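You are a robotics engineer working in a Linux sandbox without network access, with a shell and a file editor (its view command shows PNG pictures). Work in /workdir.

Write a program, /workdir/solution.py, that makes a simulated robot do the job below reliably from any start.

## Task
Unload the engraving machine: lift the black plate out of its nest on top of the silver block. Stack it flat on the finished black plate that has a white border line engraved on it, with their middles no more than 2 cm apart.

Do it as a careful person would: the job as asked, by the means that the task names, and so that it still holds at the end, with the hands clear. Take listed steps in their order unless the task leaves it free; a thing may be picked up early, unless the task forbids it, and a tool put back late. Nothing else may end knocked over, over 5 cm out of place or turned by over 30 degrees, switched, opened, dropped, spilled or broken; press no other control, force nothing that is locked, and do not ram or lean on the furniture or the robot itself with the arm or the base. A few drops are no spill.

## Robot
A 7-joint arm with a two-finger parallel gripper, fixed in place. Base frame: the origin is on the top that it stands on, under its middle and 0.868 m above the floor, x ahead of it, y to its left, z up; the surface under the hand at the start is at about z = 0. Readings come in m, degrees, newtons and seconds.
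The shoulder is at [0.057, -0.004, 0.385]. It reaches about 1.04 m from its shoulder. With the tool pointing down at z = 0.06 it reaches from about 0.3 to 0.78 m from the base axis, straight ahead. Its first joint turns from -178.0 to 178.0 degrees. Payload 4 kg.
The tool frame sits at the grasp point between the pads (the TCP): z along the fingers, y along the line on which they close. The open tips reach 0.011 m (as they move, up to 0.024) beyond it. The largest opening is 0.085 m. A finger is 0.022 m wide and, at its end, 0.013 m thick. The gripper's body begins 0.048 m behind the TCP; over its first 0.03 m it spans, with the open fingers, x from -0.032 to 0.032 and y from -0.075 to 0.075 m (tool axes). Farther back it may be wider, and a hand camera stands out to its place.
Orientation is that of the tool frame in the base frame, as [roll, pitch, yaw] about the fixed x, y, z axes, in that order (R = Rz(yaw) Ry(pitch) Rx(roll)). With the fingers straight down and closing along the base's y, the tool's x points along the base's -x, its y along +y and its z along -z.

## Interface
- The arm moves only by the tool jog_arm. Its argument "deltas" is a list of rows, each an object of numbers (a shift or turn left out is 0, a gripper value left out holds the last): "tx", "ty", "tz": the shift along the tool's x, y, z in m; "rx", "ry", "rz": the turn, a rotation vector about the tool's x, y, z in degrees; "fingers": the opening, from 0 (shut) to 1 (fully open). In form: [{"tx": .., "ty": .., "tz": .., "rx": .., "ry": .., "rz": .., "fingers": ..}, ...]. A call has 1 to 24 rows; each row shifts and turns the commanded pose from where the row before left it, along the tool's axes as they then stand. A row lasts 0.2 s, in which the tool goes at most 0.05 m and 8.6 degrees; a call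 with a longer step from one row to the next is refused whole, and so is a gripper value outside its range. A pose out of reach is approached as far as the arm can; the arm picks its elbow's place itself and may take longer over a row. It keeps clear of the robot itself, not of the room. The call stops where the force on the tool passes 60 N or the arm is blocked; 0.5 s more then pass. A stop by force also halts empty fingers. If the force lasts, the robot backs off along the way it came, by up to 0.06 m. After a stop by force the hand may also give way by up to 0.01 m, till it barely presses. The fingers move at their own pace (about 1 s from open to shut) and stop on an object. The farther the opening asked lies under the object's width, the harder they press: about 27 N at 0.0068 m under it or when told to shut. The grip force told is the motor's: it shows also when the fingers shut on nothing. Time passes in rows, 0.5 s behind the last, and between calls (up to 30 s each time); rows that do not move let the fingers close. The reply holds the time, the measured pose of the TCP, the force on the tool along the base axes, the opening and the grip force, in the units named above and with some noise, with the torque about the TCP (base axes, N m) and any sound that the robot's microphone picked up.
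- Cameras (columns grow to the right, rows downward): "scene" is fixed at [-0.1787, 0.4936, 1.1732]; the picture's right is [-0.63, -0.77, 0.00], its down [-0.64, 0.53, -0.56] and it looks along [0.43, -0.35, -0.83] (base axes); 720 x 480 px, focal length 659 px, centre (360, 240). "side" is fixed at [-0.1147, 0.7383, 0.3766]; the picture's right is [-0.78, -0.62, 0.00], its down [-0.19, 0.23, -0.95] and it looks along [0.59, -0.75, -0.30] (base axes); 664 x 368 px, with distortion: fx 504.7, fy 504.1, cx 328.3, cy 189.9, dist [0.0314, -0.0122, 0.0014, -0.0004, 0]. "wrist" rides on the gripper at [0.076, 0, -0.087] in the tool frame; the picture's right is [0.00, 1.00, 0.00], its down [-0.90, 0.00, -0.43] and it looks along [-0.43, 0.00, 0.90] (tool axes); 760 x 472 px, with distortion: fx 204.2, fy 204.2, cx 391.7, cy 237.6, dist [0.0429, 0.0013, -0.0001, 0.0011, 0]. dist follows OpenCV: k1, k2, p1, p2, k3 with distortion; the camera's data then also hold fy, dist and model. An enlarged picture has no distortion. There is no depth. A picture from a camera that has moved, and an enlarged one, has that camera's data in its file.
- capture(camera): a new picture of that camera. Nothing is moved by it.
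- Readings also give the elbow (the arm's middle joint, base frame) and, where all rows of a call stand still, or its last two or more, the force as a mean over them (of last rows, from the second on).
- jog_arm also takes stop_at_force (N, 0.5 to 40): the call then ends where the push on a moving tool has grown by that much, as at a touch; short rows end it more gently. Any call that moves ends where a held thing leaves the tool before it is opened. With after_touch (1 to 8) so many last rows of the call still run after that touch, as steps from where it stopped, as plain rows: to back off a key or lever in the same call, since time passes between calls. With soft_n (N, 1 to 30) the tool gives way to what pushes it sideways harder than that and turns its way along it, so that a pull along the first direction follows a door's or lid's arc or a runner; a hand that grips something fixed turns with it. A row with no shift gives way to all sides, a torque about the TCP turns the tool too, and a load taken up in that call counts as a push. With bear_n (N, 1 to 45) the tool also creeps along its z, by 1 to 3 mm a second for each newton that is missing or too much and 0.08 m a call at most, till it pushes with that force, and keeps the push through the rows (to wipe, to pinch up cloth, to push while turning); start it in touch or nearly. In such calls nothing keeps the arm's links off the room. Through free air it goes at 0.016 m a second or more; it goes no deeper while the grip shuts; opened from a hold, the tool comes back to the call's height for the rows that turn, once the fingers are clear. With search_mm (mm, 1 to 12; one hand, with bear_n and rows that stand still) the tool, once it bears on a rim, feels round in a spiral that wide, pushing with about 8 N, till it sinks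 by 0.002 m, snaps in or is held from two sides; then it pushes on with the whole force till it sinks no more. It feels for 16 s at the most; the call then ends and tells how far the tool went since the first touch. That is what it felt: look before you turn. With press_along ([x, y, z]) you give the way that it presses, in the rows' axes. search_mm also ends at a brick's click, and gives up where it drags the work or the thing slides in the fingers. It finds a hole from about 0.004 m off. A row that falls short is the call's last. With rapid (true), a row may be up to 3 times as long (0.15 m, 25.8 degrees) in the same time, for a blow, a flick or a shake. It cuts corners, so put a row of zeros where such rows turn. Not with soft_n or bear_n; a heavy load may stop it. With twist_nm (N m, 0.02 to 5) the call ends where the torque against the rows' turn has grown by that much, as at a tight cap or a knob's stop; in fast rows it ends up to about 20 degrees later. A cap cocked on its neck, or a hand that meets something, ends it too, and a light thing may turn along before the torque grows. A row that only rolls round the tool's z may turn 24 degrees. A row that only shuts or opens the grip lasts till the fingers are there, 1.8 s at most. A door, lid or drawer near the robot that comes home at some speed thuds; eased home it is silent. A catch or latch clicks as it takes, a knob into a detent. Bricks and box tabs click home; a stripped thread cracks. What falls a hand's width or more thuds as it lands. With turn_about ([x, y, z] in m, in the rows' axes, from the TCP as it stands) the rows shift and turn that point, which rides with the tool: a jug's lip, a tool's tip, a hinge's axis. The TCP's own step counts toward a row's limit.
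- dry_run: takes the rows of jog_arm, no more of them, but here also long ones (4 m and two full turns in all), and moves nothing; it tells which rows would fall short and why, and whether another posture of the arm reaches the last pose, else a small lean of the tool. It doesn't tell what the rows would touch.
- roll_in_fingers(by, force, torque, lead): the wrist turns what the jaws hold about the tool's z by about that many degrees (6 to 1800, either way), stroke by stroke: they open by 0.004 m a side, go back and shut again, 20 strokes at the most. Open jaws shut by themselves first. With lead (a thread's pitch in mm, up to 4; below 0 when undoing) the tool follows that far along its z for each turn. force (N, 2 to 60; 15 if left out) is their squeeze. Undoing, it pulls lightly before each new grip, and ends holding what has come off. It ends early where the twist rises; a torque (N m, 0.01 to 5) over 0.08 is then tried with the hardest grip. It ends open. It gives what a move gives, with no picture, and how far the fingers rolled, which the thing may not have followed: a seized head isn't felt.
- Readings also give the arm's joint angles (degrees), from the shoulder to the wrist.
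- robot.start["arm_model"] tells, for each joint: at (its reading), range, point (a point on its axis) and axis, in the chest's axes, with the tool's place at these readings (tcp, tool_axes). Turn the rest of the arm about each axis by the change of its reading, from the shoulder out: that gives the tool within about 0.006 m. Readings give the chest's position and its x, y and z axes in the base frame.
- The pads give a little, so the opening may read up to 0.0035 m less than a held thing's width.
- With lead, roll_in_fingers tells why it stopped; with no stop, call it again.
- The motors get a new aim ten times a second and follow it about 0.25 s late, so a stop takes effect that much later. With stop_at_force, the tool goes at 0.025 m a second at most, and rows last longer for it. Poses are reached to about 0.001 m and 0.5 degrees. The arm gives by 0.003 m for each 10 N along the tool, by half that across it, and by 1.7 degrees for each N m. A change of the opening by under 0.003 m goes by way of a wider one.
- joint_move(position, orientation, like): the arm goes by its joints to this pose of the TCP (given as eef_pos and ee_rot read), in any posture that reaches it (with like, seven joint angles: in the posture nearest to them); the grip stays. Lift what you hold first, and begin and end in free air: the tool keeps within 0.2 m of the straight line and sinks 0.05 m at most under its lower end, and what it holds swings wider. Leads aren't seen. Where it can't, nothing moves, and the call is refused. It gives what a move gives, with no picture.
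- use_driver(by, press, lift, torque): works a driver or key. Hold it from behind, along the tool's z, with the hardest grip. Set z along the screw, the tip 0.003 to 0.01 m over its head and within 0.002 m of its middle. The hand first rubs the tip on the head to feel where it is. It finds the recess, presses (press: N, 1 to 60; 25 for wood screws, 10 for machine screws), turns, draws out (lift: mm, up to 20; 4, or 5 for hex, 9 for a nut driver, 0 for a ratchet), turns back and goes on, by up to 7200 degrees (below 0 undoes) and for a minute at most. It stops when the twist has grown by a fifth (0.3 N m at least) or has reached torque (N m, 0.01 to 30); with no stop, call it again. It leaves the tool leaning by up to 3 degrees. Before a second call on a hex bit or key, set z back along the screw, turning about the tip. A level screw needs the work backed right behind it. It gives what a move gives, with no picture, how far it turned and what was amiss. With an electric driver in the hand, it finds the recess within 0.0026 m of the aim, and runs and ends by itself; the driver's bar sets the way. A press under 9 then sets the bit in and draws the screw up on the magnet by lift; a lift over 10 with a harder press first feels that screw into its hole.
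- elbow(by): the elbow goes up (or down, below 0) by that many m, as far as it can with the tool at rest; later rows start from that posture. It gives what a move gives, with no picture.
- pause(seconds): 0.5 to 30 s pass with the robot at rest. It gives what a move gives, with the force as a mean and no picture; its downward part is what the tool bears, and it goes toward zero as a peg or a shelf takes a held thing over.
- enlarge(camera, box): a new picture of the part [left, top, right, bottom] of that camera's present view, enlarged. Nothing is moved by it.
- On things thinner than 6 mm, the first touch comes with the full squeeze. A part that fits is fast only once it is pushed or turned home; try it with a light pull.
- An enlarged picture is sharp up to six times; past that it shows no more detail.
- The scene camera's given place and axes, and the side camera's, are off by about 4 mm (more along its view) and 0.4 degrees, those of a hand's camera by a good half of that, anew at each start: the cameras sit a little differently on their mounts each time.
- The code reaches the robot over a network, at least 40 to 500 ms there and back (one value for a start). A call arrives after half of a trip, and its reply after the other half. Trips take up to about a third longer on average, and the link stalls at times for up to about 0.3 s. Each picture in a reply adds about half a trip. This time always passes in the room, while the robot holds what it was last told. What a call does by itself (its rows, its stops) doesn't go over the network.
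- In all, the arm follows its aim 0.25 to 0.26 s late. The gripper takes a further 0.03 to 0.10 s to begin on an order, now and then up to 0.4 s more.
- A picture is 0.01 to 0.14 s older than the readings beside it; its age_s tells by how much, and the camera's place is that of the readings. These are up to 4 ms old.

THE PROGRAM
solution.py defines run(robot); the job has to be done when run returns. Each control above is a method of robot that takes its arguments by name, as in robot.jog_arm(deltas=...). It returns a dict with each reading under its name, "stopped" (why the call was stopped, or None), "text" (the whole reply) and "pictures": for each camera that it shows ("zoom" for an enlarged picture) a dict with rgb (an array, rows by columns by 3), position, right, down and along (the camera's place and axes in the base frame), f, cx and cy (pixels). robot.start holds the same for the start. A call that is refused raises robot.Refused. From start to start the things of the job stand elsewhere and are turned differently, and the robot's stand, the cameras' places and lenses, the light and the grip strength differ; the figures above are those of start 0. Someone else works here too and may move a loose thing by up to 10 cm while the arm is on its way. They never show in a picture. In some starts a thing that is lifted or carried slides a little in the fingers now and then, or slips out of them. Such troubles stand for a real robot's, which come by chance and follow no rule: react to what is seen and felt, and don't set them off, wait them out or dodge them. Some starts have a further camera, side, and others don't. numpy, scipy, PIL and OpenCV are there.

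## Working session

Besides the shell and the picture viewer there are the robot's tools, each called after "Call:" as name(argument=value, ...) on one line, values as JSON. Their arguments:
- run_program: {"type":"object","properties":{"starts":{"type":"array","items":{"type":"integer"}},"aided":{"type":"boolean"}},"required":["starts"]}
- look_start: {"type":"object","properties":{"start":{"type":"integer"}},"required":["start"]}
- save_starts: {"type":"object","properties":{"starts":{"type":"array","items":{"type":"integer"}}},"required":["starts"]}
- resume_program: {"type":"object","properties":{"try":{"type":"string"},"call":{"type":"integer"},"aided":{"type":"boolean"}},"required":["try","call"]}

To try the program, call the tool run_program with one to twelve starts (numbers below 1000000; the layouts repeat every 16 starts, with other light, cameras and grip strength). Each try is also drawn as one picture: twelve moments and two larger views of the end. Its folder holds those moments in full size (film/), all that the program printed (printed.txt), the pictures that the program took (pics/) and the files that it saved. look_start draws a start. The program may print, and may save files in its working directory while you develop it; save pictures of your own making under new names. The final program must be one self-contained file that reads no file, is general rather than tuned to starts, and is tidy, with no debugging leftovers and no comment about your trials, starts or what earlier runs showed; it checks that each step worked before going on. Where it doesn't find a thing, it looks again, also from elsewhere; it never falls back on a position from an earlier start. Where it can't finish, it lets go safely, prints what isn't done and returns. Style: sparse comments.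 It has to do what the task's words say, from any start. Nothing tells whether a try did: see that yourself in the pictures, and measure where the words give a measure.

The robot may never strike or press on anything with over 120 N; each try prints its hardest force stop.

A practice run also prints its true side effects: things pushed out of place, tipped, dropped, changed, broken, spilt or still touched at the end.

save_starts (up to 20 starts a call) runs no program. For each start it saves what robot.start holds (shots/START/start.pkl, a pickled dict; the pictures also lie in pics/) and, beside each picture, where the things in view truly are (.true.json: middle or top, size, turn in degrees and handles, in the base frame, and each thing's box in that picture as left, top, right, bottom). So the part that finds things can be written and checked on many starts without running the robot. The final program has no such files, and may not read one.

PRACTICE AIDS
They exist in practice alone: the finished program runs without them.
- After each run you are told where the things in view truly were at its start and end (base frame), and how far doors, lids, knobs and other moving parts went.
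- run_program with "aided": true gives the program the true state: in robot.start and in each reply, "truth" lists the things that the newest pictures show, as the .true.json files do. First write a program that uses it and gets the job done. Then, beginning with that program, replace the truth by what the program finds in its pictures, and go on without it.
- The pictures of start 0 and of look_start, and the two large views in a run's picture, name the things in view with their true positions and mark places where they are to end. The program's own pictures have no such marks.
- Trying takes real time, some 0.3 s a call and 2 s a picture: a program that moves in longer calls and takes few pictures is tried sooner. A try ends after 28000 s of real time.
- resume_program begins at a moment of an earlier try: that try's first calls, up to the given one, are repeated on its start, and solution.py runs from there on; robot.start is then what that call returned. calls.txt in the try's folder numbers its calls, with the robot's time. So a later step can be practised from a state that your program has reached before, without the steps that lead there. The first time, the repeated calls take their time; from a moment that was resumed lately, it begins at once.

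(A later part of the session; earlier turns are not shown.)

Call:
run_program(starts=[0,1,10,14,16,28,40,72])

```text
start 0: the program ran to its end; ended at 200 s after 186 calls; force stops 0; side effects: plate was dropped, not set down; picture: runs/014_start0/film.png
truly, at the start (base frame, m): black plate middle [0.826, 0.018, 0.053], turned -135.0 degrees; engraved plate middle [0.335, 0.307, 0.008], turned -135.0 degrees; program dial middle [0.4, -0.471, 0.205], turned to 0.0 degrees (shut 0.0, open -120.0); start button middle [0.412, -0.468, 0.1], slid to -0.0 (shut 0.0, open 0.004); feed dial middle [0.333, -0.538, 0.205], turned to -60.0 degrees (shut 0.0, open -120.0); hold button middle [0.373, -0.507, 0.1], slid to -0.0 (shut 0.0, open 0.004); buffer tray middle [0.328, -0.294, 0.007], turned -135.0 degrees; reset button middle [0.334, -0.546, 0.1], slid to -0.0 (shut 0.0, open 0.004); engraving bit middle [0.199, -0.451, 0.032], turned -135.0 degrees; home button middle [0.295, -0.585, 0.1], slid to -0.0 (shut 0.0, open 0.004); infeed tray middle [0.243, -0.11, 0.007], turned -135.0 degrees; engraving bit middle [0.177, -0.474, 0.032], turned -135.0 degrees; reject tray middle [0.243, -0.528, 0.01], turned -135.0 degrees; bit block middle [0.165, -0.485, 0.012], turned -135.0 degrees; warm up button middle [0.256, -0.624, 0.1], slid to -0.0 (shut 0.0, open 0.004)
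truly, at the end (base frame, m): engraved plate middle [0.335, 0.307, 0.008], turned -135.0 degrees; outfeed tray middle [0.335, 0.307, 0.007], turned -135.0 degrees
truly, parts that move: program dial turns from 0 (shut) to -120 (open) degrees: 0 at the start, 0 to 0 on the way, 0 at the end; start button slides from 0 (shut) to 4 (open) mm: -0 at the start, -0 to -0 on the way, -0 at the end; feed dial turns from 0 (shut) to -120 (open) degrees: -60 at the start, -60 to -60 on the way, -60 at the end; hold button slides from 0 (shut) to 4 (open) mm: -0 at the start, -0 to -0 on the way, -0 at the end; reset button slides from 0 (shut) to 4 (open) mm: -0 at the start, -0 to -0 on the way, -0 at the end; home button slides from 0 (shut) to 4 (open) mm: -0 at the start, -0 to -0 on the way, -0 at the end; warm up button slides from 0 (shut) to 4 (open) mm: -0 at the start, -0 to -0 on the way, -0 at the end; pendant handwheel turns from 0 (shut) to 360 (open) degrees: -0 at the start, -0 to -0 on the way, -0 at the end
Trying again: the plate slipped in the fingers
Trying again: the plate slipped in the fingers
Not done: the plate is not stacked on the finished plate, because the blank plate is not to be seen anywhere within reach.

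start 1: the program ran to its end; ended at 157 s after 183 calls; force stops 0; side effects: plate tipped; plate was dropped, not set down; picture: runs/014_start1/film.png
truly, at the start (base frame, m): black plate middle [0.79, -0.017, 0.053], turned -135.0 degrees; engraved plate middle [0.296, 0.268, 0.008], turned -135.0 degrees; pendant handwheel middle [0.602, 0.578, 0.197], turned to -0.0 degrees (shut 0.0, open 360.0); handwheel pendant middle [0.595, 0.582, 0.154], turned -139.0 degrees; axis knob middle [0.584, 0.61, 0.162], turned to -0.0 degrees (shut 0.0, open -135.0); outfeed tray middle [0.296, 0.268, 0.007], turned -135.0 degrees; step knob middle [0.561, 0.629, 0.133], turned to -0.0 degrees (shut 0.0, open -90.0); sliding guard middle [0.635, 0.274, 0.679], slid to 0.45 (shut 0.0, open 0.45)
truly, at the end (base frame, m): engraved plate middle [0.296, 0.268, 0.008], turned -135.0 degrees; outfeed tray middle [0.296, 0.268, 0.007], turned -135.0 degrees; step knob middle [0.561, 0.629, 0.133], turned to -0.0 degrees (shut 0.0, open -90.0)
truly, parts that move: pendant handwheel turns from 0 (shut) to 360 (open) degrees: -0 at the start, -0 to -0 on the way, -0 at the end; axis knob turns from 0 (shut) to -135 (open) degrees: -0 at the start, -0 to -0 on the way, -0 at the end; step knob turns from 0 (shut) to -90 (open) degrees: -0 at the start, -0 to -0 on the way, -0 at the end; sliding guard slides from 0 (shut) to 450 (open) mm: 450 at the start, 450 to 450 on the way, 450 at the end; machine table slides from 0 (shut) to 228 (open) mm: 0 at the start, 0 to 0 on the way, 0 at the end; spindle nose turns from 0 (shut) to 360 (open) degrees: 0 at the start, 0 to 0 on the way, 0 at the end; spindle head slides from 0 (shut) to 60 (open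) mm: -0 at the start, -0 to -0 on the way, -0 at the end
Trying again: the plate slipped in the fingers
Trying again: the plate slipped in the fingers
Not done: the plate is not stacked on the finished plate, because the blank plate is not to be seen anywhere within reach.

start 10: the program ran to its end; ended at 83 s after 61 calls; force stops 0; side effects: none; picture: runs/014_start10/film.png
truly, at the start (base frame, m): black plate middle [0.79, -0.017, 0.053], turned -135.0 degrees; engraved plate middle [0.235, 0.26, 0.008], turned -135.0 degrees; outfeed tray middle [0.235, 0.26, 0.007], turned -135.0 degrees; pendant handwheel middle [0.602, 0.578, 0.197], turned to -0.0 degrees (shut 0.0, open 360.0); handwheel pendant middle [0.595, 0.582, 0.154], turned -139.0 degrees; axis knob middle [0.584, 0.61, 0.162], turned to -0.0 degrees (shut 0.0, open -135.0); step knob middle [0.561, 0.629, 0.133], turned to -0.0 degrees (shut 0.0, open -90.0)
truly, at the end (base frame, m): black plate middle [0.233, 0.259, 0.015], turned -135.0 degrees; engraved plate middle [0.234, 0.259, 0.008], turned -135.0 degrees; outfeed tray middle [0.235, 0.26, 0.007], turned -135.0 degrees
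truly, parts that move: pendant handwheel turns from 0 (shut) to 360 (open) degrees: -0 at the start, -0 to -0 on the way, -0 at the end; axis knob turns from 0 (shut) to -135 (open) degrees: -0 at the start, -0 to -0 on the way, -0 at the end; step knob turns from 0 (shut) to -90 (open) degrees: -0 at the start, -0 to -0 on the way, -0 at the end; machine table slides from 0 (shut) to 228 (open) mm: 0 at the start, 0 to 0 on the way, 0 at the end; spindle head slides from 0 (shut) to 60 (open) mm: -0 at the start, -0 to -0 on the way, -0 at the end; spindle nose turns from 0 (shut) to 360 (open) degrees: 0 at the start, 0 to 0 on the way, 0 at the end
Done: the plate lies on the finished plate.

start 14: the program ran to its end; ended at 150 s after 159 calls; force stops 0; side effects: plate tipped; picture: runs/014_start14/film.png
truly, at the start (base frame, m): black plate middle [0.755, -0.053, 0.053], turned -135.0 degrees; engraved plate middle [0.255, 0.227, 0.008], turned -135.0 degrees; outfeed tray middle [0.255, 0.227, 0.007], turned -135.0 degrees; pendant handwheel middle [0.566, 0.543, 0.197], turned to -0.0 degrees (shut 0.0, open 360.0); handwheel pendant middle [0.56, 0.546, 0.154], turned -139.0 degrees; axis knob middle [0.548, 0.575, 0.162], turned to -0.0 degrees (shut 0.0, open -135.0); step knob middle [0.526, 0.594, 0.133], turned to -0.0 degrees (shut 0.0, open -90.0); sliding guard middle [0.6, 0.239, 0.679], slid to 0.45 (shut 0.0, open 0.45); pendant cord middle [0.744, 0.548, 0.197]
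truly, at the end (base frame, m): black plate middle [0.696, 0.0, 0.019], turned -135.0 degrees; engraved plate middle [0.255, 0.227, 0.008], turned -135.0 degrees; outfeed tray middle [0.255, 0.227, 0.007], turned -135.0 degrees
truly, parts that move: pendant handwheel turns from 0 (shut) to 360 (open) degrees: -0 at the start, -0 to -0 on the way, -0 at the end; axis knob turns from 0 (shut) to -135 (open) degrees: -0 at the start, -0 to -0 on the way, -0 at the end; step knob turns from 0 (shut) to -90 (open) degrees: -0 at the start, -0 to -0 on the way, -0 at the end; sliding guard slides from 0 (shut) to 450 (open) mm: 450 at the start, 450 to 450 on the way, 450 at the end; machine table slides from 0 (shut) to 228 (open) mm: 0 at the start, 0 to 0 on the way, 0 at the end; spindle head slides from 0 (shut) to 60 (open) mm: -0 at the start, -0 to -0 on the way, -0 at the end; spindle nose turns from 0 (shut) to 360 (open) degrees: 0 at the start, 0 to 0 on the way, 0 at the end
Trying again: the plate slipped in the fingers
Not done: the plate is not stacked on the finished plate, because the blank plate is not to be seen anywhere within reach.

start 16: the program ran to its end; ended at 92 s after 69 calls; force stops 0; side effects: none; picture: runs/014_start16/film.png
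truly, at the start (base frame, m): black plate middle [0.826, 0.018, 0.053], turned -135.0 degrees; engraved plate middle [0.335, 0.307, 0.008], turned -135.0 degrees; infeed tray middle [0.243, -0.11, 0.007], turned -135.0 degrees; buffer tray middle [0.328, -0.294, 0.007], turned -135.0 degrees; program dial middle [0.401, -0.471, 0.205], turned to 0.0 degrees (shut 0.0, open -120.0); start button middle [0.412, -0.468, 0.1], slid to -0.0 (shut 0.0, open 0.004); feed dial middle [0.333, -0.538, 0.205], turned to -60.0 degrees (shut 0.0, open -120.0); hold button middle [0.373, -0.507, 0.1], slid to -0.0 (shut 0.0, open 0.004); engraving bit middle [0.199, -0.451, 0.032], turned -135.0 degrees; reset button middle [0.334, -0.546, 0.1], slid to -0.0 (shut 0.0, open 0.004); engraving bit middle [0.177, -0.474, 0.032], turned -135.0 degrees; vacuum switch middle [0.266, -0.605, 0.205], turned to 0.0 degrees (shut 0.0, open -60.0); bit block middle [0.166, -0.485, 0.012], turned -135.0 degrees
truly, at the end (base frame, m): black plate middle [0.334, 0.307, 0.015], turned -134.0 degrees; engraved plate middle [0.335, 0.306, 0.008], turned -135.0 degrees; outfeed tray middle [0.335, 0.307, 0.007], turned -135.0 degrees; step knob middle [0.596, 0.665, 0.133], turned to -0.0 degrees (shut 0.0, open -90.0); handwheel pendant middle [0.631, 0.617, 0.154], turned -139.0 degrees
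truly, parts that move: program dial turns from 0 (shut) to -120 (open) degrees: 0 at the start, 0 to 0 on the way, 0 at the end; start button slides from 0 (shut) to 4 (open) mm: -0 at the start, -0 to -0 on the way, -0 at the end; feed dial turns from 0 (shut) to -120 (open) degrees: -60 at the start, -60 to -60 on the way, -60 at the end; hold button slides from 0 (shut) to 4 (open) mm: -0 at the start, -0 to -0 on the way, -0 at the end; reset button slides from 0 (shut) to 4 (open) mm: -0 at the start, -0 to -0 on the way, -0 at the end; vacuum switch turns from 0 (shut) to -60 (open) degrees: 0 at the start, 0 to 0 on the way, 0 at the end; pendant handwheel turns from 0 (shut) to 360 (open) degrees: -0 at the start, -0 to -0 on the way, -0 at the end; axis knob turns from 0 (shut) to -135 (open) degrees: -0 at the start, -0 to -0 on the way, -0 at the end
Done: the plate lies on the finished plate.

start 28: the program ran to its end; ended at 15 s after 24 calls; force stops 0; side effects: none; picture: runs/014_start28/film.png
truly, at the start (base frame, m): black plate middle [0.755, -0.053, 0.053], turned -135.0 degrees; engraved plate middle [0.255, 0.227, 0.008], turned -135.0 degrees; outfeed tray middle [0.255, 0.227, 0.007], turned -135.0 degrees; pendant handwheel middle [0.566, 0.543, 0.197], turned to -0.0 degrees (shut 0.0, open 360.0); handwheel pendant middle [0.56, 0.546, 0.154], turned -139.0 degrees; axis knob middle [0.548, 0.575, 0.162], turned to -0.0 degrees (shut 0.0, open -135.0); step knob middle [0.526, 0.594, 0.133], turned to -0.0 degrees (shut 0.0, open -90.0); sliding guard middle [0.6, 0.239, 0.679], slid to 0.45 (shut 0.0, open 0.45); pendant cord middle [0.744, 0.548, 0.197]
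truly, at the end (base frame, m): black plate middle [0.755, -0.053, 0.053], turned -135.0 degrees; engraved plate middle [0.255, 0.227, 0.008], turned -135.0 degrees; outfeed tray middle [0.255, 0.227, 0.007], turned -135.0 degrees; pendant handwheel middle [0.566, 0.543, 0.197], turned to -0.0 degrees (shut 0.0, open 360.0); handwheel pendant middle [0.56, 0.546, 0.154], turned -139.0 degrees; axis knob middle [0.548, 0.575, 0.162], turned to -0.0 degrees (shut 0.0, open -135.0); step knob middle [0.526, 0.594, 0.133], turned to -0.0 degrees (shut 0.0, open -90.0); sliding guard middle [0.6, 0.239, 0.679], slid to 0.45 (shut 0.0, open 0.45); pendant cord middle [0.744, 0.548, 0.197]
truly, parts that move: pendant handwheel turns from 0 (shut) to 360 (open) degrees: -0 at the start, -0 to -0 on the way, -0 at the end; axis knob turns from 0 (shut) to -135 (open) degrees: -0 at the start, -0 to -0 on the way, -0 at the end; step knob turns from 0 (shut) to -90 (open) degrees: -0 at the start, -0 to -0 on the way, -0 at the end; sliding guard slides from 0 (shut) to 450 (open) mm: 450 at the start, 450 to 450 on the way, 450 at the end
Not done: the plate is not stacked on the finished plate, because the arm has no room to get there.

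start 40: the program ran to its end; ended at 225 s after 177 calls; force stops 0; side effects: none; picture: runs/014_start40/film.png
truly, at the start (base frame, m): black plate middle [0.861, 0.124, 0.053], turned -135.0 degrees; engraved plate middle [0.355, 0.397, 0.008], turned -135.0 degrees; outfeed tray middle [0.355, 0.397, 0.007], turned -135.0 degrees
truly, at the end (base frame, m): black plate middle [0.313, 0.413, 0.017], turned -135.0 degrees; engraved plate middle [0.353, 0.388, 0.008], turned -134.0 degrees; outfeed tray middle [0.373, 0.416, 0.007], turned -132.0 degrees; infeed tray middle [0.263, -0.02, 0.007], turned -135.0 degrees
truly, parts that move: pendant handwheel turns from 0 (shut) to 360 (open) degrees: -0 at the start, -0 to -0 on the way, -0 at the end; axis knob turns from 0 (shut) to -135 (open) degrees: -0 at the start, -0 to -0 on the way, -0 at the end; step knob turns from 0 (shut) to -90 (open) degrees: -0 at the start, -0 to -0 on the way, -0 at the end; machine table slides from 0 (shut) to 228 (open) mm: 0 at the start, 0 to 0 on the way, -0 at the end; spindle nose turns from 0 (shut) to 360 (open) degrees: 0 at the start, 0 to 0 on the way, 0 at the end; spindle head slides from 0 (shut) to 60 (open) mm: -0 at the start, -0 to -0 on the way, -0 at the end
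Trying again: stopped in row 6: the force on the tool changed by as much as was asked; the commanded pose now lies on the row's line, as far along as the tool got
Trying again: stopped in row 6: the force on the tool changed by as much as was asked; the commanded pose now lies on the row's line, as far along as the tool got
Trying again: the plate slipped in the fingers
Not done: the plate is not stacked on the finished plate, because the arm has no room to get there.

start 72: the program ran to its end; ended at 100 s after 54 calls; force stops 0; side effects: none; picture: runs/014_start72/film.png
truly, at the start (base frame, m): black plate middle [0.861, 0.124, 0.053], turned -135.0 degrees; engraved plate middle [0.355, 0.397, 0.008], turned -135.0 degrees; infeed tray middle [0.263, -0.02, 0.007], turned -135.0 degrees; program dial middle [0.436, -0.365, 0.205], turned to 0.0 degrees (shut 0.0, open -120.0); buffer tray middle [0.348, -0.204, 0.007], turned -135.0 degrees; start button middle [0.447, -0.362, 0.1], slid to -0.0 (shut 0.0, open 0.004); feed dial middle [0.369, -0.432, 0.205], turned to -60.0 degrees (shut 0.0, open -120.0)
truly, at the end (base frame, m): black plate middle [0.353, 0.395, 0.015], turned -135.0 degrees; engraved plate middle [0.355, 0.397, 0.008], turned -135.0 degrees; outfeed tray middle [0.355, 0.397, 0.007], turned -135.0 degrees
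truly, parts that move: program dial turns from 0 (shut) to -120 (open) degrees: 0 at the start, 0 to 0 on the way, 0 at the end; start button slides from 0 (shut) to 4 (open) mm: -0 at the start, -0 to -0 on the way, -0 at the end; feed dial turns from 0 (shut) to -120 (open) degrees: -60 at the start, -60 to -60 on the way, -60 at the end; hold button slides from 0 (shut) to 4 (open) mm: -0 at the start, -0 to -0 on the way, -0 at the end; reset button slides from 0 (shut) to 4 (open) mm: -0 at the start, -0 to -0 on the way, -0 at the end; home button slides from 0 (shut) to 4 (open) mm: -0 at the start, -0 to -0 on the way, -0 at the end; pendant handwheel turns from 0 (shut) to 360 (open) degrees: -0 at the start, -0 to -0 on the way, -0 at the end; machine table slides from 0 (shut) to 228 (open) mm: 0 at the start, 0 to 0 on the way, 0 at the end
Done: the plate lies on the finished plate.
```

```bash
cd /workdir; ls; cat src/job.py
```

```text
__pycache__
build.sh
dev.py
geo.py
kin.py
mont.py
ov.py
pics
rel.sh
runs
shots
solution.py
src
start0
study.py
study2.py
sumrun.sh
t2.py
t3.py
tfit.py
thand.py
tmast.py
tplan.py
tplan2.py
troll.py
tsee.py
tsee2.py


class Hand:
    """The robot's moves, each checked for an unexpected stop and for the loss of the load."""

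    def __init__(self, robot):
        self.robot, self.now = robot, robot.start
        self.loaded = False

    def pose(self):
        return tool_pose(self.now)

    def posture(self):
        return np.radians(self.now['joint angles'])

    def spans_plate(self):
        return abs(self.now['gripper_width'] - WIDTH) < 0.005

    def check(self, reply, may_stop=False):
        self.now = reply
        if self.loaded and not self.spans_plate():
            self.now = self.robot.pause(seconds=0.5)
            self.loaded = self.spans_plate()
            raise Mishap('the plate slipped in the fingers')
        if reply['stopped'] and not may_stop:
            raise Mishap(reply['stopped'])

    def rows(self, position, rotation, stride):
        p, R = self.pose()
        turn = np.zeros(3) if rotation is None else Rot.from_matrix(R.T @ rotation).as_rotvec()
        n = int(np.clip(np.ceil(max(np.linalg.norm(position - p) / stride, np.linalg.norm(turn) / 0.06)), 1, 24))
        steps = [np.r_[(position - p) @ R @ turned(turn * k / n), np.degrees(turn)] / n for k in range(n)]
        return [dict(zip(('tx', 'ty', 'tz', 'rx', 'ry', 'rz'), step.tolist())) for step in steps]

    def jog(self, position, rotation=None, stride=0.01, **options):
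        self.check(self.robot.jog_arm(deltas=self.rows(position, rotation, stride), **options))

    def shift(self, by, **options):
        self.jog(self.pose()[0] + by, **options)

    def touch(self, by, force=2.5):
        """Creeps that far at most, and tells whether it met something."""
        rows = self.rows(self.pose()[0] + by, None, 0.0008)
        self.check(self.robot.jog_arm(deltas=rows, stop_at_force=force), may_stop=True)
        return bool(self.now['stopped'])

    def fingers(self, opening):
        self.loaded = False
        self.check(self.robot.jog_arm(deltas=[{'fingers': opening}]), may_stop=True)

    def swing(self, posture, position, rotation):
        angles = Rot.from_matrix(rotation).as_euler('xyz', degrees=True)
        self.check(self.robot.joint_move(position=position.tolist(), orientation=angles.tolist(),
                                         like=np.degrees(posture).tolist()))


class Job:
    def __init__(self, robot):
        self.robot, self.hand, self.eyes, self.arm = robot, Hand(robot), Eyes(robot), Arm(robot.start)
        self.machine = self.planner = None
        self.finished = None  # the finished plate, as last seen
        self.in_hand = None   # the blank plate, in the tool's frame

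    def do(self):
        self.set_machine(self.find_nest())
        self.finished = self.eyes.find(Plate.is_finished, ['wrist'] + self.eyes.fixed, self.bench(), 0.3)
        self.come_to_front()
        self.finished = self.finished or self.search_bench()
        expected = self.machine.nest
        for attempt in range(8):
            try:
                if not self.hand.loaded:
                    plate = self.find_blank(expected)
                    if self.is_stacked(plate):
                        return
                    if attempt == 0 and apart(plate.middle, self.machine.nest) < 0.05:
                        self.set_machine(plate)
                    self.pick(plate)
                self.deliver()
            except (Mishap, self.robot.Refused) as mishap:
                print(f'Trying again: {mishap}')
            expected = self.hand.pose()[0]
        raise DeadEnd('too many steps went wrong')

    def set_machine(self, plate):
        self.machine = Machine(plate)
        self.planner = Planner(self.arm, self.machine)

    def bench(self):
        return self.machine.place(-0.5, -0.1, TRAY_HEIGHT)

    def travel(self, position, rotation):
        """Goes there in a straight line, after rising to its height if need be."""
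        p, R = self.hand.pose()
        if position[2] > p[2] + 0.015:
            self.hand.shift((position[2] - p[2]) * UP)
        poses = poses_between(self.hand.pose(), (position, rotation))
        path = self.planner.along(poses, self.hand.posture())
        for k in range((len(path) - 1) % 2, len(path), 2):
            self.hand.swing(path[k], *poses[k])

    def come_to_front(self):
        front = self.machine.place(-0.42, -0.08, 0.15), leaning(self.machine.axes)
        onward = poses_between(front, (self.machine.nest + 0.05 * UP, front[1]))
        path = self.planner.between(self.hand.posture(), self.planner.along([front] + onward)[0])
        for posture, position, rotation in zip(path, *self.arm.forward(path)[2:]):
            self.hand.swing(posture, position, rotation)

    def face(self, point):
        """Puts the hand where its camera sees a plate at this point whole, beyond the fingers."""
        position = point - 0.125 * self.machine.inward + 0.06 * UP
        if np.linalg.norm(position - self.hand.pose()[0]) > 0.025:
            self.travel(position, leaning(self.machine.axes))

    def find_nest(self):
        def in_nest(plate):
            return plate.is_blank() and abs(plate.middle[2] - NEST_HEIGHT) < 0.03

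        for draw_in in 0, 0.05, 0.05, 0.05:
            # The arm may hide the nest. Toward its own column is the one way known to be free.
            outward = (self.hand.pose()[0] - self.arm.points[0]) * [1, 1, 0]
            if draw_in:
                self.hand.fingers(0.0)
                span = np.linalg.norm(outward)
                self.hand.shift(-np.clip(span - 0.29, 0, draw_in) * outward / span - 0.02 * UP, stop_at_force=8)
            plate = self.eyes.find(in_nest, self.eyes.fixed + ['wrist'], np.array([0.6, 0, NEST_HEIGHT]), 0.45)
            if plate:
                return plate
        raise DeadEnd('no plate is to be seen in the nest')

    def search_bench(self):
        for left in 0, 0.15, -0.08:
            self.face(self.bench() - 0.08 * self.machine.inward + left * self.machine.left + 0.06 * UP)
            plate = self.eyes.find(Plate.is_finished, ['wrist'] + self.eyes.fixed, self.bench(), 0.35)
            if plate:
                return plate
        raise DeadEnd('the finished plate is not to be seen')

    def find_blank(self, expected):
        """Looks at the nest, the stack and the bench between them, first where the plate is expected."""
        self.hand.fingers(1.0)
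        places = [self.machine.nest, self.finished.middle + THICKNESS * UP, self.machine.place(-0.38, -0.03, THICKNESS)]
        for place in 2 * sorted(places, key=lambda place: apart(place, expected)):
            self.face(place)
            plate = self.eyes.find(Plate.is_blank, ['wrist'] + self.eyes.fixed, place, 0.15)
            if plate:
                self.face(plate.middle)
                plate = self.eyes.find(Plate.is_blank, ['wrist'], plate.middle, 0.04)
            if plate:
                return plate
        raise DeadEnd('the blank plate is not to be seen anywhere within reach')

    def is_stacked(self, plate):
        rise = plate.middle[2] - self.finished.middle[2]
        return apart(plate.middle, self.finished.middle) < 0.015 and plate.tilt() < 3 and abs(rise - THICKNESS) < 0.004

    def pick(self, plate):
        if plate.tilt() > 20:
            raise DeadEnd('the blank plate leans too steeply to be gripped')
        axes = plate.facing(self.machine.inward)
        rotation, normal = leaning(axes), axes[:, 2]
        # The pads touch it ahead of the TCP, so this grips it at its point of balance.
        spot = plate.middle - 0.005 * axes[:, 0]

        self.hand.fingers(0.4)
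        self.travel(spot + (NARROW_TIPS + 0.03) * normal, rotation)
        self.hand.jog(spot + (NARROW_TIPS + 0.01) * normal, rotation, stride=0.005, stop_at_force=4)
        if not self.hand.touch(-0.019 * normal):
            raise Mishap('the fingers did not meet the plate')
        spot += ((self.hand.pose()[0] - spot) @ normal - NARROW_TIPS) * normal

        # Only the nest is narrow enough to let the fingers down past the plate's underside.
        ends = self.machine.local(plate.points(np.array([[FACE[0], 0, 0], [-FACE[0], 0, 0]])))
        on_nest = np.abs(ends[:, 1]).max() < 0.004 and np.abs(ends[:, 2] - self.machine.nest[2]).max() < 0.005
        depth = 0.0195 if on_nest else THICKNESS - 0.001
        self.hand.shift(0.006 * normal)
        self.hand.fingers(1.0)
        grip = spot + (GRIPPING_TIPS - depth) * normal
        self.hand.jog(grip + 0.003 * normal, rotation, stride=0.004, stop_at_force=5)
        self.hand.jog(grip, rotation, stop_at_force=5)
        self.hand.fingers(0.0)
        if not self.hand.spans_plate():
            raise Mishap('the fingers did not close on the plate')
        p, R = self.hand.pose()
        self.hand.loaded, self.in_hand = True, Plate((plate.middle - p) @ R, R.T @ axes)

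        self.hand.shift(0.02 * UP, stride=0.005)
        gripped, lifted = self.carried(), self.eyes.gripped(self.carried())
        if lifted and gripped.middle[2] - lifted.middle[2] > 0.009:
            self.put_down()
            raise Mishap('the plate did not come up with the fingers')

    def carried(self):
        p, R = self.hand.pose()
        return Plate(p + R @ self.in_hand.middle, R @ self.in_hand.axes)

    def pose_for(self, middle, axes):
        """The tool pose that brings the carried plate there."""
        rotation = axes @ self.in_hand.axes.T
        return middle - rotation @ self.in_hand.middle, rotation

    def leave_machine(self):
        p = self.hand.pose()[0]
        if self.machine.surrounds(p):
            height = max(p[2], self.machine.nest[2] + 0.02)
            self.hand.jog(self.machine.place(self.machine.DOORWAY, 0, height), stride=0.028)

    def look_at_finished(self):
        """Measures the finished plate anew, from beside it, where the carried plate does not hide it."""
        for back, left in (0.045, 0.115), (0.045, 0.115), (0.06, 0), (0.14, 0.12), (0.045, 0.115):
            self.travel(self.finished.middle + self.machine.axes @ [-back, left, 0.055], leaning(self.machine.axes))
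            seen = self.eyes.find(Plate.is_finished, ['wrist'], self.finished.middle, 0.14)
            if seen and seen.outline_seen > 0.7:
                self.finished = seen
                return
            self.finished = seen or self.eyes.find(Plate.is_finished, self.eyes.fixed, self.bench(), 0.3) or self.finished
        raise DeadEnd('the finished plate is no longer to be seen')

    def deliver(self):
        self.leave_machine()
        self.look_at_finished()
        middle, axes = self.finished.middle + THICKNESS * UP, self.finished.facing(self.machine.inward)
        self.travel(self.pose_for(middle + 0.04 * UP, axes)[0], leaning(axes))
        seen = self.eyes.gripped(self.carried())
        if seen:
            p, R = self.hand.pose()
            self.in_hand = Plate((seen.middle - p) @ R, R.T @ seen.axes)
        position, rotation = self.pose_for(middle, axes)
        position[2] = max(position[2], self.finished.middle[2] + GRIPPING_TIPS)
        self.hand.jog(position + 0.012 * UP, rotation, stride=0.005, stop_at_force=5)
        self.hand.jog(position + 0.01 * UP, rotation)
        self.put_down()

    def put_down(self):
        """Lowers the hand till it or the plate touches, and only then opens it."""
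        while not self.hand.touch(-0.019 * UP):
            if self.hand.pose()[0][2] < 0.01:
                raise Mishap('there is nothing under the plate')
        self.hand.shift(0.001 * UP)
        self.hand.fingers(1.0)
        self.hand.shift(0.04 * UP)

    def let_go(self):
        """Leaves a carried plate in the nest or on the bench."""
        if self.hand.loaded:
            if apart(self.carried().middle, self.machine.nest) > 0.02:
                self.leave_machine()
            self.put_down()


def run(robot):
    job = Job(robot)
    try:
        job.do()
        print('Done: the plate lies on the finished plate.')
    except (DeadEnd, Mishap, robot.Refused) as reason:
        print(f'Not done: the plate is not stacked on the finished plate, because {reason}.')
        try:
            job.let_go()
        except (Mishap, robot.Refused) as mishap:
            print(f'It could not be put down either: {mishap}.')
```

```bash
cd /workdir; cat src/head.py src/see.py
```

```text
"""Lifts the blank plate out of the engraving machine's nest and stacks it on the finished plate."""

import cv2
import numpy as np
from scipy.optimize import least_squares, minimize
from scipy.spatial.transform import Rotation as Rot, Slerp

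UP = np.array([0.0, 0.0, 1.0])

# A plate: half sizes of its black face and of the engraved line, its width and its thickness.
FACE = np.array([0.0588, 0.0288])
BORDER = np.array([0.0485, 0.021])
WIDTH, THICKNESS = 0.06, 0.007

# Heights at which the faces are looked for; the true ones are then measured.
NEST_HEIGHT, TRAY_HEIGHT = 0.056, 0.011

# The tool leans forward to pass under the door. Its fingers then end this far below the TCP.
LEAN = np.radians(45)
NARROW_TIPS, GRIPPING_TIPS = 0.024, 0.0215


class Mishap(Exception):
    """A step went wrong and can be tried again."""


class DeadEnd(Exception):
    """The job cannot be finished."""


def tool_pose(reply):
    return np.array(reply['eef_pos']), Rot.from_euler('xyz', reply['ee_rot'], degrees=True).as_matrix()


def turned(rotvec):
    return Rot.from_rotvec(rotvec).as_matrix()


def leaning(axes):
    """The tool's axes for gripping across something with these axes (forward, left, up)."""
    s, c = np.sin(LEAN), np.cos(LEAN)
    return axes @ np.array([[c, 0, s], [0, -1, 0], [s, 0, -c]])


def apart(a, b):
    return np.linalg.norm((a - b)[:2])


class View:
    """A picture as log brightness, with its camera."""

    def __init__(self, picture):
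        self.position = np.array(picture['position'])
        self.axes = np.array([picture['right'], picture['down'], picture['along']])
        self.focal = np.array([picture['f'], picture.get('fy', picture['f'])])
        self.middle = np.array([picture['cx'], picture['cy']])
        self.dist = picture.get('dist', np.zeros(5))
        self.size = np.array(picture['rgb'].shape[1::-1])
        self.light = cv2.GaussianBlur(np.log(picture['rgb'].mean(2, dtype=np.float32) + 20), (0, 0), 0.7)

    def project(self, points):
        k1, k2, p1, p2, k3 = self.dist
        local = (points - self.position) @ self.axes.T
        xy = local[..., :2] / np.maximum(local[..., 2:], 1e-4)
        r2 = np.minimum((xy ** 2).sum(-1, keepdims=True), 6)
        scale = 1 + r2 * (k1 + r2 * (k2 + r2 * k3)) + 2 * (xy @ [p2, p1])[..., None]
        return (xy * scale + r2 * [p2, p1]) * self.focal + self.middle

    def read(self, pixels):
        where = np.clip(pixels - 0.5, -10, 5000).astype(np.float32)
        return cv2.remap(self.light, where, None, cv2.INTER_LINEAR, borderValue=np.nan)

    def box_round(self, points):
        pixels = self.project(points)
        low, high = pixels.min(0), pixels.max(0)
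        size = self.size * np.clip(1.4 * ((high - low) / self.size).max(), 0.2, 0.9)
        corner = np.clip((low + high - size) / 2, 0, self.size - size)
        return [int(x) for x in (*corner, *(corner + size))]

    def rectangles(self, around, reach, count):
        """The likeliest level, plate-sized rectangles with a smooth inside, at the height of a point."""
        step, grain = 0.002, 0.03
        n = int((reach + FACE[0]) / step)
        grid = around + step * np.stack(np.meshgrid(np.arange(-n, n + 1), np.arange(-n, n + 1), 0), -1)[:, :, 0]
        flat = cv2.GaussianBlur(self.read(self.project(grid)), (0, 0), 0.7)
        gx, gy = (np.nan_to_num(cv2.Sobel(flat, -1, *order, scale=1 / 8)) for order in ((1, 0), (0, 1)))
        energy = gx ** 2 + gy ** 2 + grain ** 2
        busy = np.where(np.isnan(flat), 1, 1 - grain ** 2 / energy).astype(np.float32)
        a, b = np.round(FACE / step).astype(int)
        best, yaws = np.full(flat.shape, -1, np.float32), np.zeros(flat.shape)
        canvas = (int(2.83 * n),) * 2
        for yaw in np.arange(0, 180, 4.0):
            turn = cv2.getRotationMatrix2D((n, n), yaw, 1) + [0, 0, canvas[0] // 2 - n]
            c, s = turn[0, :2]
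            sides = []
            for slope, length, shift, axis in (c * gx + s * gy, (1, 2 * b - 4), a, 1), (c * gy - s * gx, (2 * a - 4, 1), b, 0):
                edge = cv2.warpAffine((slope * np.abs(slope) / energy).astype(np.float32), turn, canvas)
                for sign in 1, -1:
                    # Glare can make the face brighter than its ground, so a fall counts half as much as a rise.
                    rise = cv2.dilate(np.maximum(sign * edge, -0.5 * sign * edge), np.ones((1, 3) if axis else (3, 1)))
                    sides.append(np.roll(cv2.blur(rise, length), -sign * shift, axis))
            inside = cv2.blur(cv2.warpAffine(busy, turn, canvas, borderValue=1), (2 * a - 15, 2 * b - 15))
            score = np.mean(np.sqrt(np.maximum(sides, 0)), 0) ** 2 - 0.7 * inside
            score = cv2.warpAffine(score, turn, flat.shape, flags=cv2.WARP_INVERSE_MAP)
            yaws[score > best] = np.radians(yaw)
            best = np.maximum(best, score)
        peaks = np.argwhere((best == cv2.dilate(best, np.ones((15, 15)))) & (best > 0.2))
        peaks = sorted(map(tuple, peaks), key=lambda k: -best[k])[:count]
        return [Plate(grid[k], turned(yaws[k] * UP)) for k in peaks]


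def rounded_rectangle(half, radius):
    """Points round it, and their outward normals."""
    a, b = half - radius
    quarter = [(s, b, np.pi / 2) for s in np.linspace(0.002, a, 14)] + [(a, s, 0) for s in np.linspace(0.002, b, 9)]
    x, y, angle = np.array(quarter + [(a, b, np.pi / 4)]).T
    normals = np.c_[np.cos(angle), np.sin(angle), 0 * x]
    points = np.c_[x, y, 0 * x] + radius * normals
    mirrors = [(1, 1, 0), (-1, 1, 0), (-1, -1, 0), (1, -1, 0)]
    return np.vstack([points * m for m in mirrors]), np.vstack([normals * m for m in mirrors])


class Plate:
    """A plate's top face: its middle, and its axes (long, short, up) as columns."""

    OUTLINE = rounded_rectangle(FACE, 0.005)
    LINE = rounded_rectangle(BORDER, 0.006)

    def __init__(self, middle, axes):
        self.middle, self.axes = middle, axes
        self.outline_seen = self.line_seen = self.smooth = 0.0

    def points(self, local):
        return self.middle + local @ self.axes.T

    def moved(self, by):
        return Plate(self.points(by[:3]), self.axes @ turned(by[3:]))

    def tilt(self):
        return np.degrees(np.arccos(min(self.axes[2, 2], 1)))

    def facing(self, forward):
        """Its axes, with the long one on the side of this direction and a slight tilt taken as none."""
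        axes = self.axes if self.axes[:, 0] @ forward > 0 else self.axes * [-1, -1, 1]
        return axes if self.tilt() > 3 else turned(np.arctan2(axes[1, 0], axes[0, 0]) * UP)

    def is_blank(self):
        return self.outline_seen > 0.65 and self.line_seen < 0.15 and self.smooth > 0.96

    def is_finished(self):
        return self.outline_seen > 0.4 and self.line_seen > 0.45

    def edges(self, view, inside, outside):
        """Where the brightness first steps on the way out across the outline, in pixels from it."""
        points, normals = self.OUTLINE
        at = view.project(self.points(points))
        along = view.project(self.points(points + 1e-3 * np.cross(UP, normals))) - at
        along /= np.linalg.norm(along, axis=1, keepdims=True) + 1e-9
        across = along[:, ::-1] * [1, -1]
        scale = ((view.project(self.points(points + 1e-3 * normals)) - at) * across).sum(1, keepdims=True) / 1e-3
        across, scale = across * np.sign(scale), np.abs(scale)
        t = np.arange(-40, 40.1, 0.5)
        line = at[:, None] + t[:, None] * across[:, None]
        profile = np.mean([view.read(line + s * along[:, None]) for s in (-1.5, 0, 1.5)], 0)
        step = np.nan_to_num(np.abs(np.roll(profile, -2, 1) - np.roll(profile, 2, 1)))
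        before, after = np.roll(step, 1, 1), np.roll(step, -1, 1)
        window = (t > -np.clip(inside * scale, 2, 38)) & (t < np.clip(outside * scale, 2, 38))
        strongest = (step * window).max(1, keepdims=True)
        peaks = window & (step >= before) & (step > after) & (step > np.maximum(0.05, 0.2 * strongest))
        first = np.arange(len(at)), peaks.argmax(1)
        offset = t[first[1]] + 0.25 * (after - before)[first] / np.maximum((2 * step - before - after)[first], 1e-6)
        return at, across, np.where(peaks.any(1), offset, np.nan), scale[:, 0]

    def fitted(self, view, leeway):
        """The plate laid on the picture's edges; leeway tells how far its shifts and turns may be off."""
        by = np.zeros(6)
        for window in 0.005, 0.005, 0.004, 0.0025, 0.0015:
            at, across, offset, scale = self.moved(by).edges(view, window, window)
            seen = np.isfinite(offset)
            soft = np.maximum(0.7, 0.25 * window * scale[seen])

            def misfit(x):
                miss = ((view.project(self.moved(x).points(self.OUTLINE[0])) - at) * across).sum(1)[seen] - offset[seen]
                return np.r_[np.sign(miss) * soft * np.sqrt(np.log1p((miss / soft) ** 2)), 1.5 * x / leeway]

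            by = least_squares(misfit, by, x_scale=leeway, max_nfev=15).x
        plate = self.moved(by)
        plate.judge(view)
        return plate

    def judge(self, view):
        """Notes the shares of the outline and of the engraved line that show, and of the face that is smooth."""
        _, _, offset, scale = self.edges(view, 0.005, 0.002)
        self.outline_seen = np.mean(np.abs(np.nan_to_num(offset, nan=99)) < np.maximum(0.8, 0.0005 * scale))
        points, normals = self.LINE
        crossings = points[:, None] + np.linspace(-0.0035, 0.0035, 15)[:, None] * normals[:, None]
        profile = view.read(view.project(self.points(crossings)))
        self.line_seen = np.mean(profile[:, 4:11].max(1) - profile[:, [0, -1]].max(1) > 0.06)
        grid = np.stack(np.meshgrid(np.linspace(-0.042, 0.042, 43), np.linspace(-0.016, 0.016, 17), 0), -1)[:, :, 0]
        face = view.read(view.project(self.points(grid)))
        self.smooth = np.mean(np.abs(cv2.Laplacian(face, -1))[1:-1, 1:-1] < 0.15)


class Eyes:
    LYING = np.array([0.05, 0.05, 0.012, 0.1, 0.1, 0.3])
    GRIPPED = np.array([0.02, 0.004, 0.02, 0.02, 0.4, 0.03])

    def __init__(self, robot):
        self.robot = robot
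        self.fixed = [camera for camera in ('scene', 'side') if camera in robot.start['pictures']]

    def view(self, camera):
        return View(self.robot.capture(camera=camera)['pictures'][camera])

    def close_up(self, camera, view, plate):
        box = view.box_round(plate.points(Plate.OUTLINE[0]))
        return View(self.robot.enlarge(camera=camera, box=box)['pictures']['zoom'])

    def find(self, wanted, cameras, around, reach):
        """The first wanted plate that one of these cameras shows near a point, or None."""
        for camera in cameras:
            view = self.view(camera)
            for guess in view.rectangles(around, reach, 5):
                plate = guess.fitted(self.close_up(camera, view, guess), self.LYING)
                if wanted(plate):
                    if camera in self.fixed:
                        # From afar, the expected height tells the range better than the plate's size does.
                        ray = plate.middle - view.position
                        plate.middle = view.position + ray * (around[2] - view.position[2]) / ray[2]
                    return plate
        return None

    def gripped(self, guess):
        """The plate between the fingers, which may have sunk or swung there, or None. Only its far half shows."""
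        view = self.close_up('wrist', self.view('wrist'), guess)
        starts = [(0, 0), (0.005, -0.3), (0.005, 0.3), (0.018, 0)]
        fits = [guess.moved(np.array([0, 0, -sunk, 0, swung, 0])).fitted(view, self.GRIPPED) for sunk, swung in starts]
        best = max(fits, key=lambda plate: plate.outline_seen)
        return best if best.outline_seen > 0.42 else None
```

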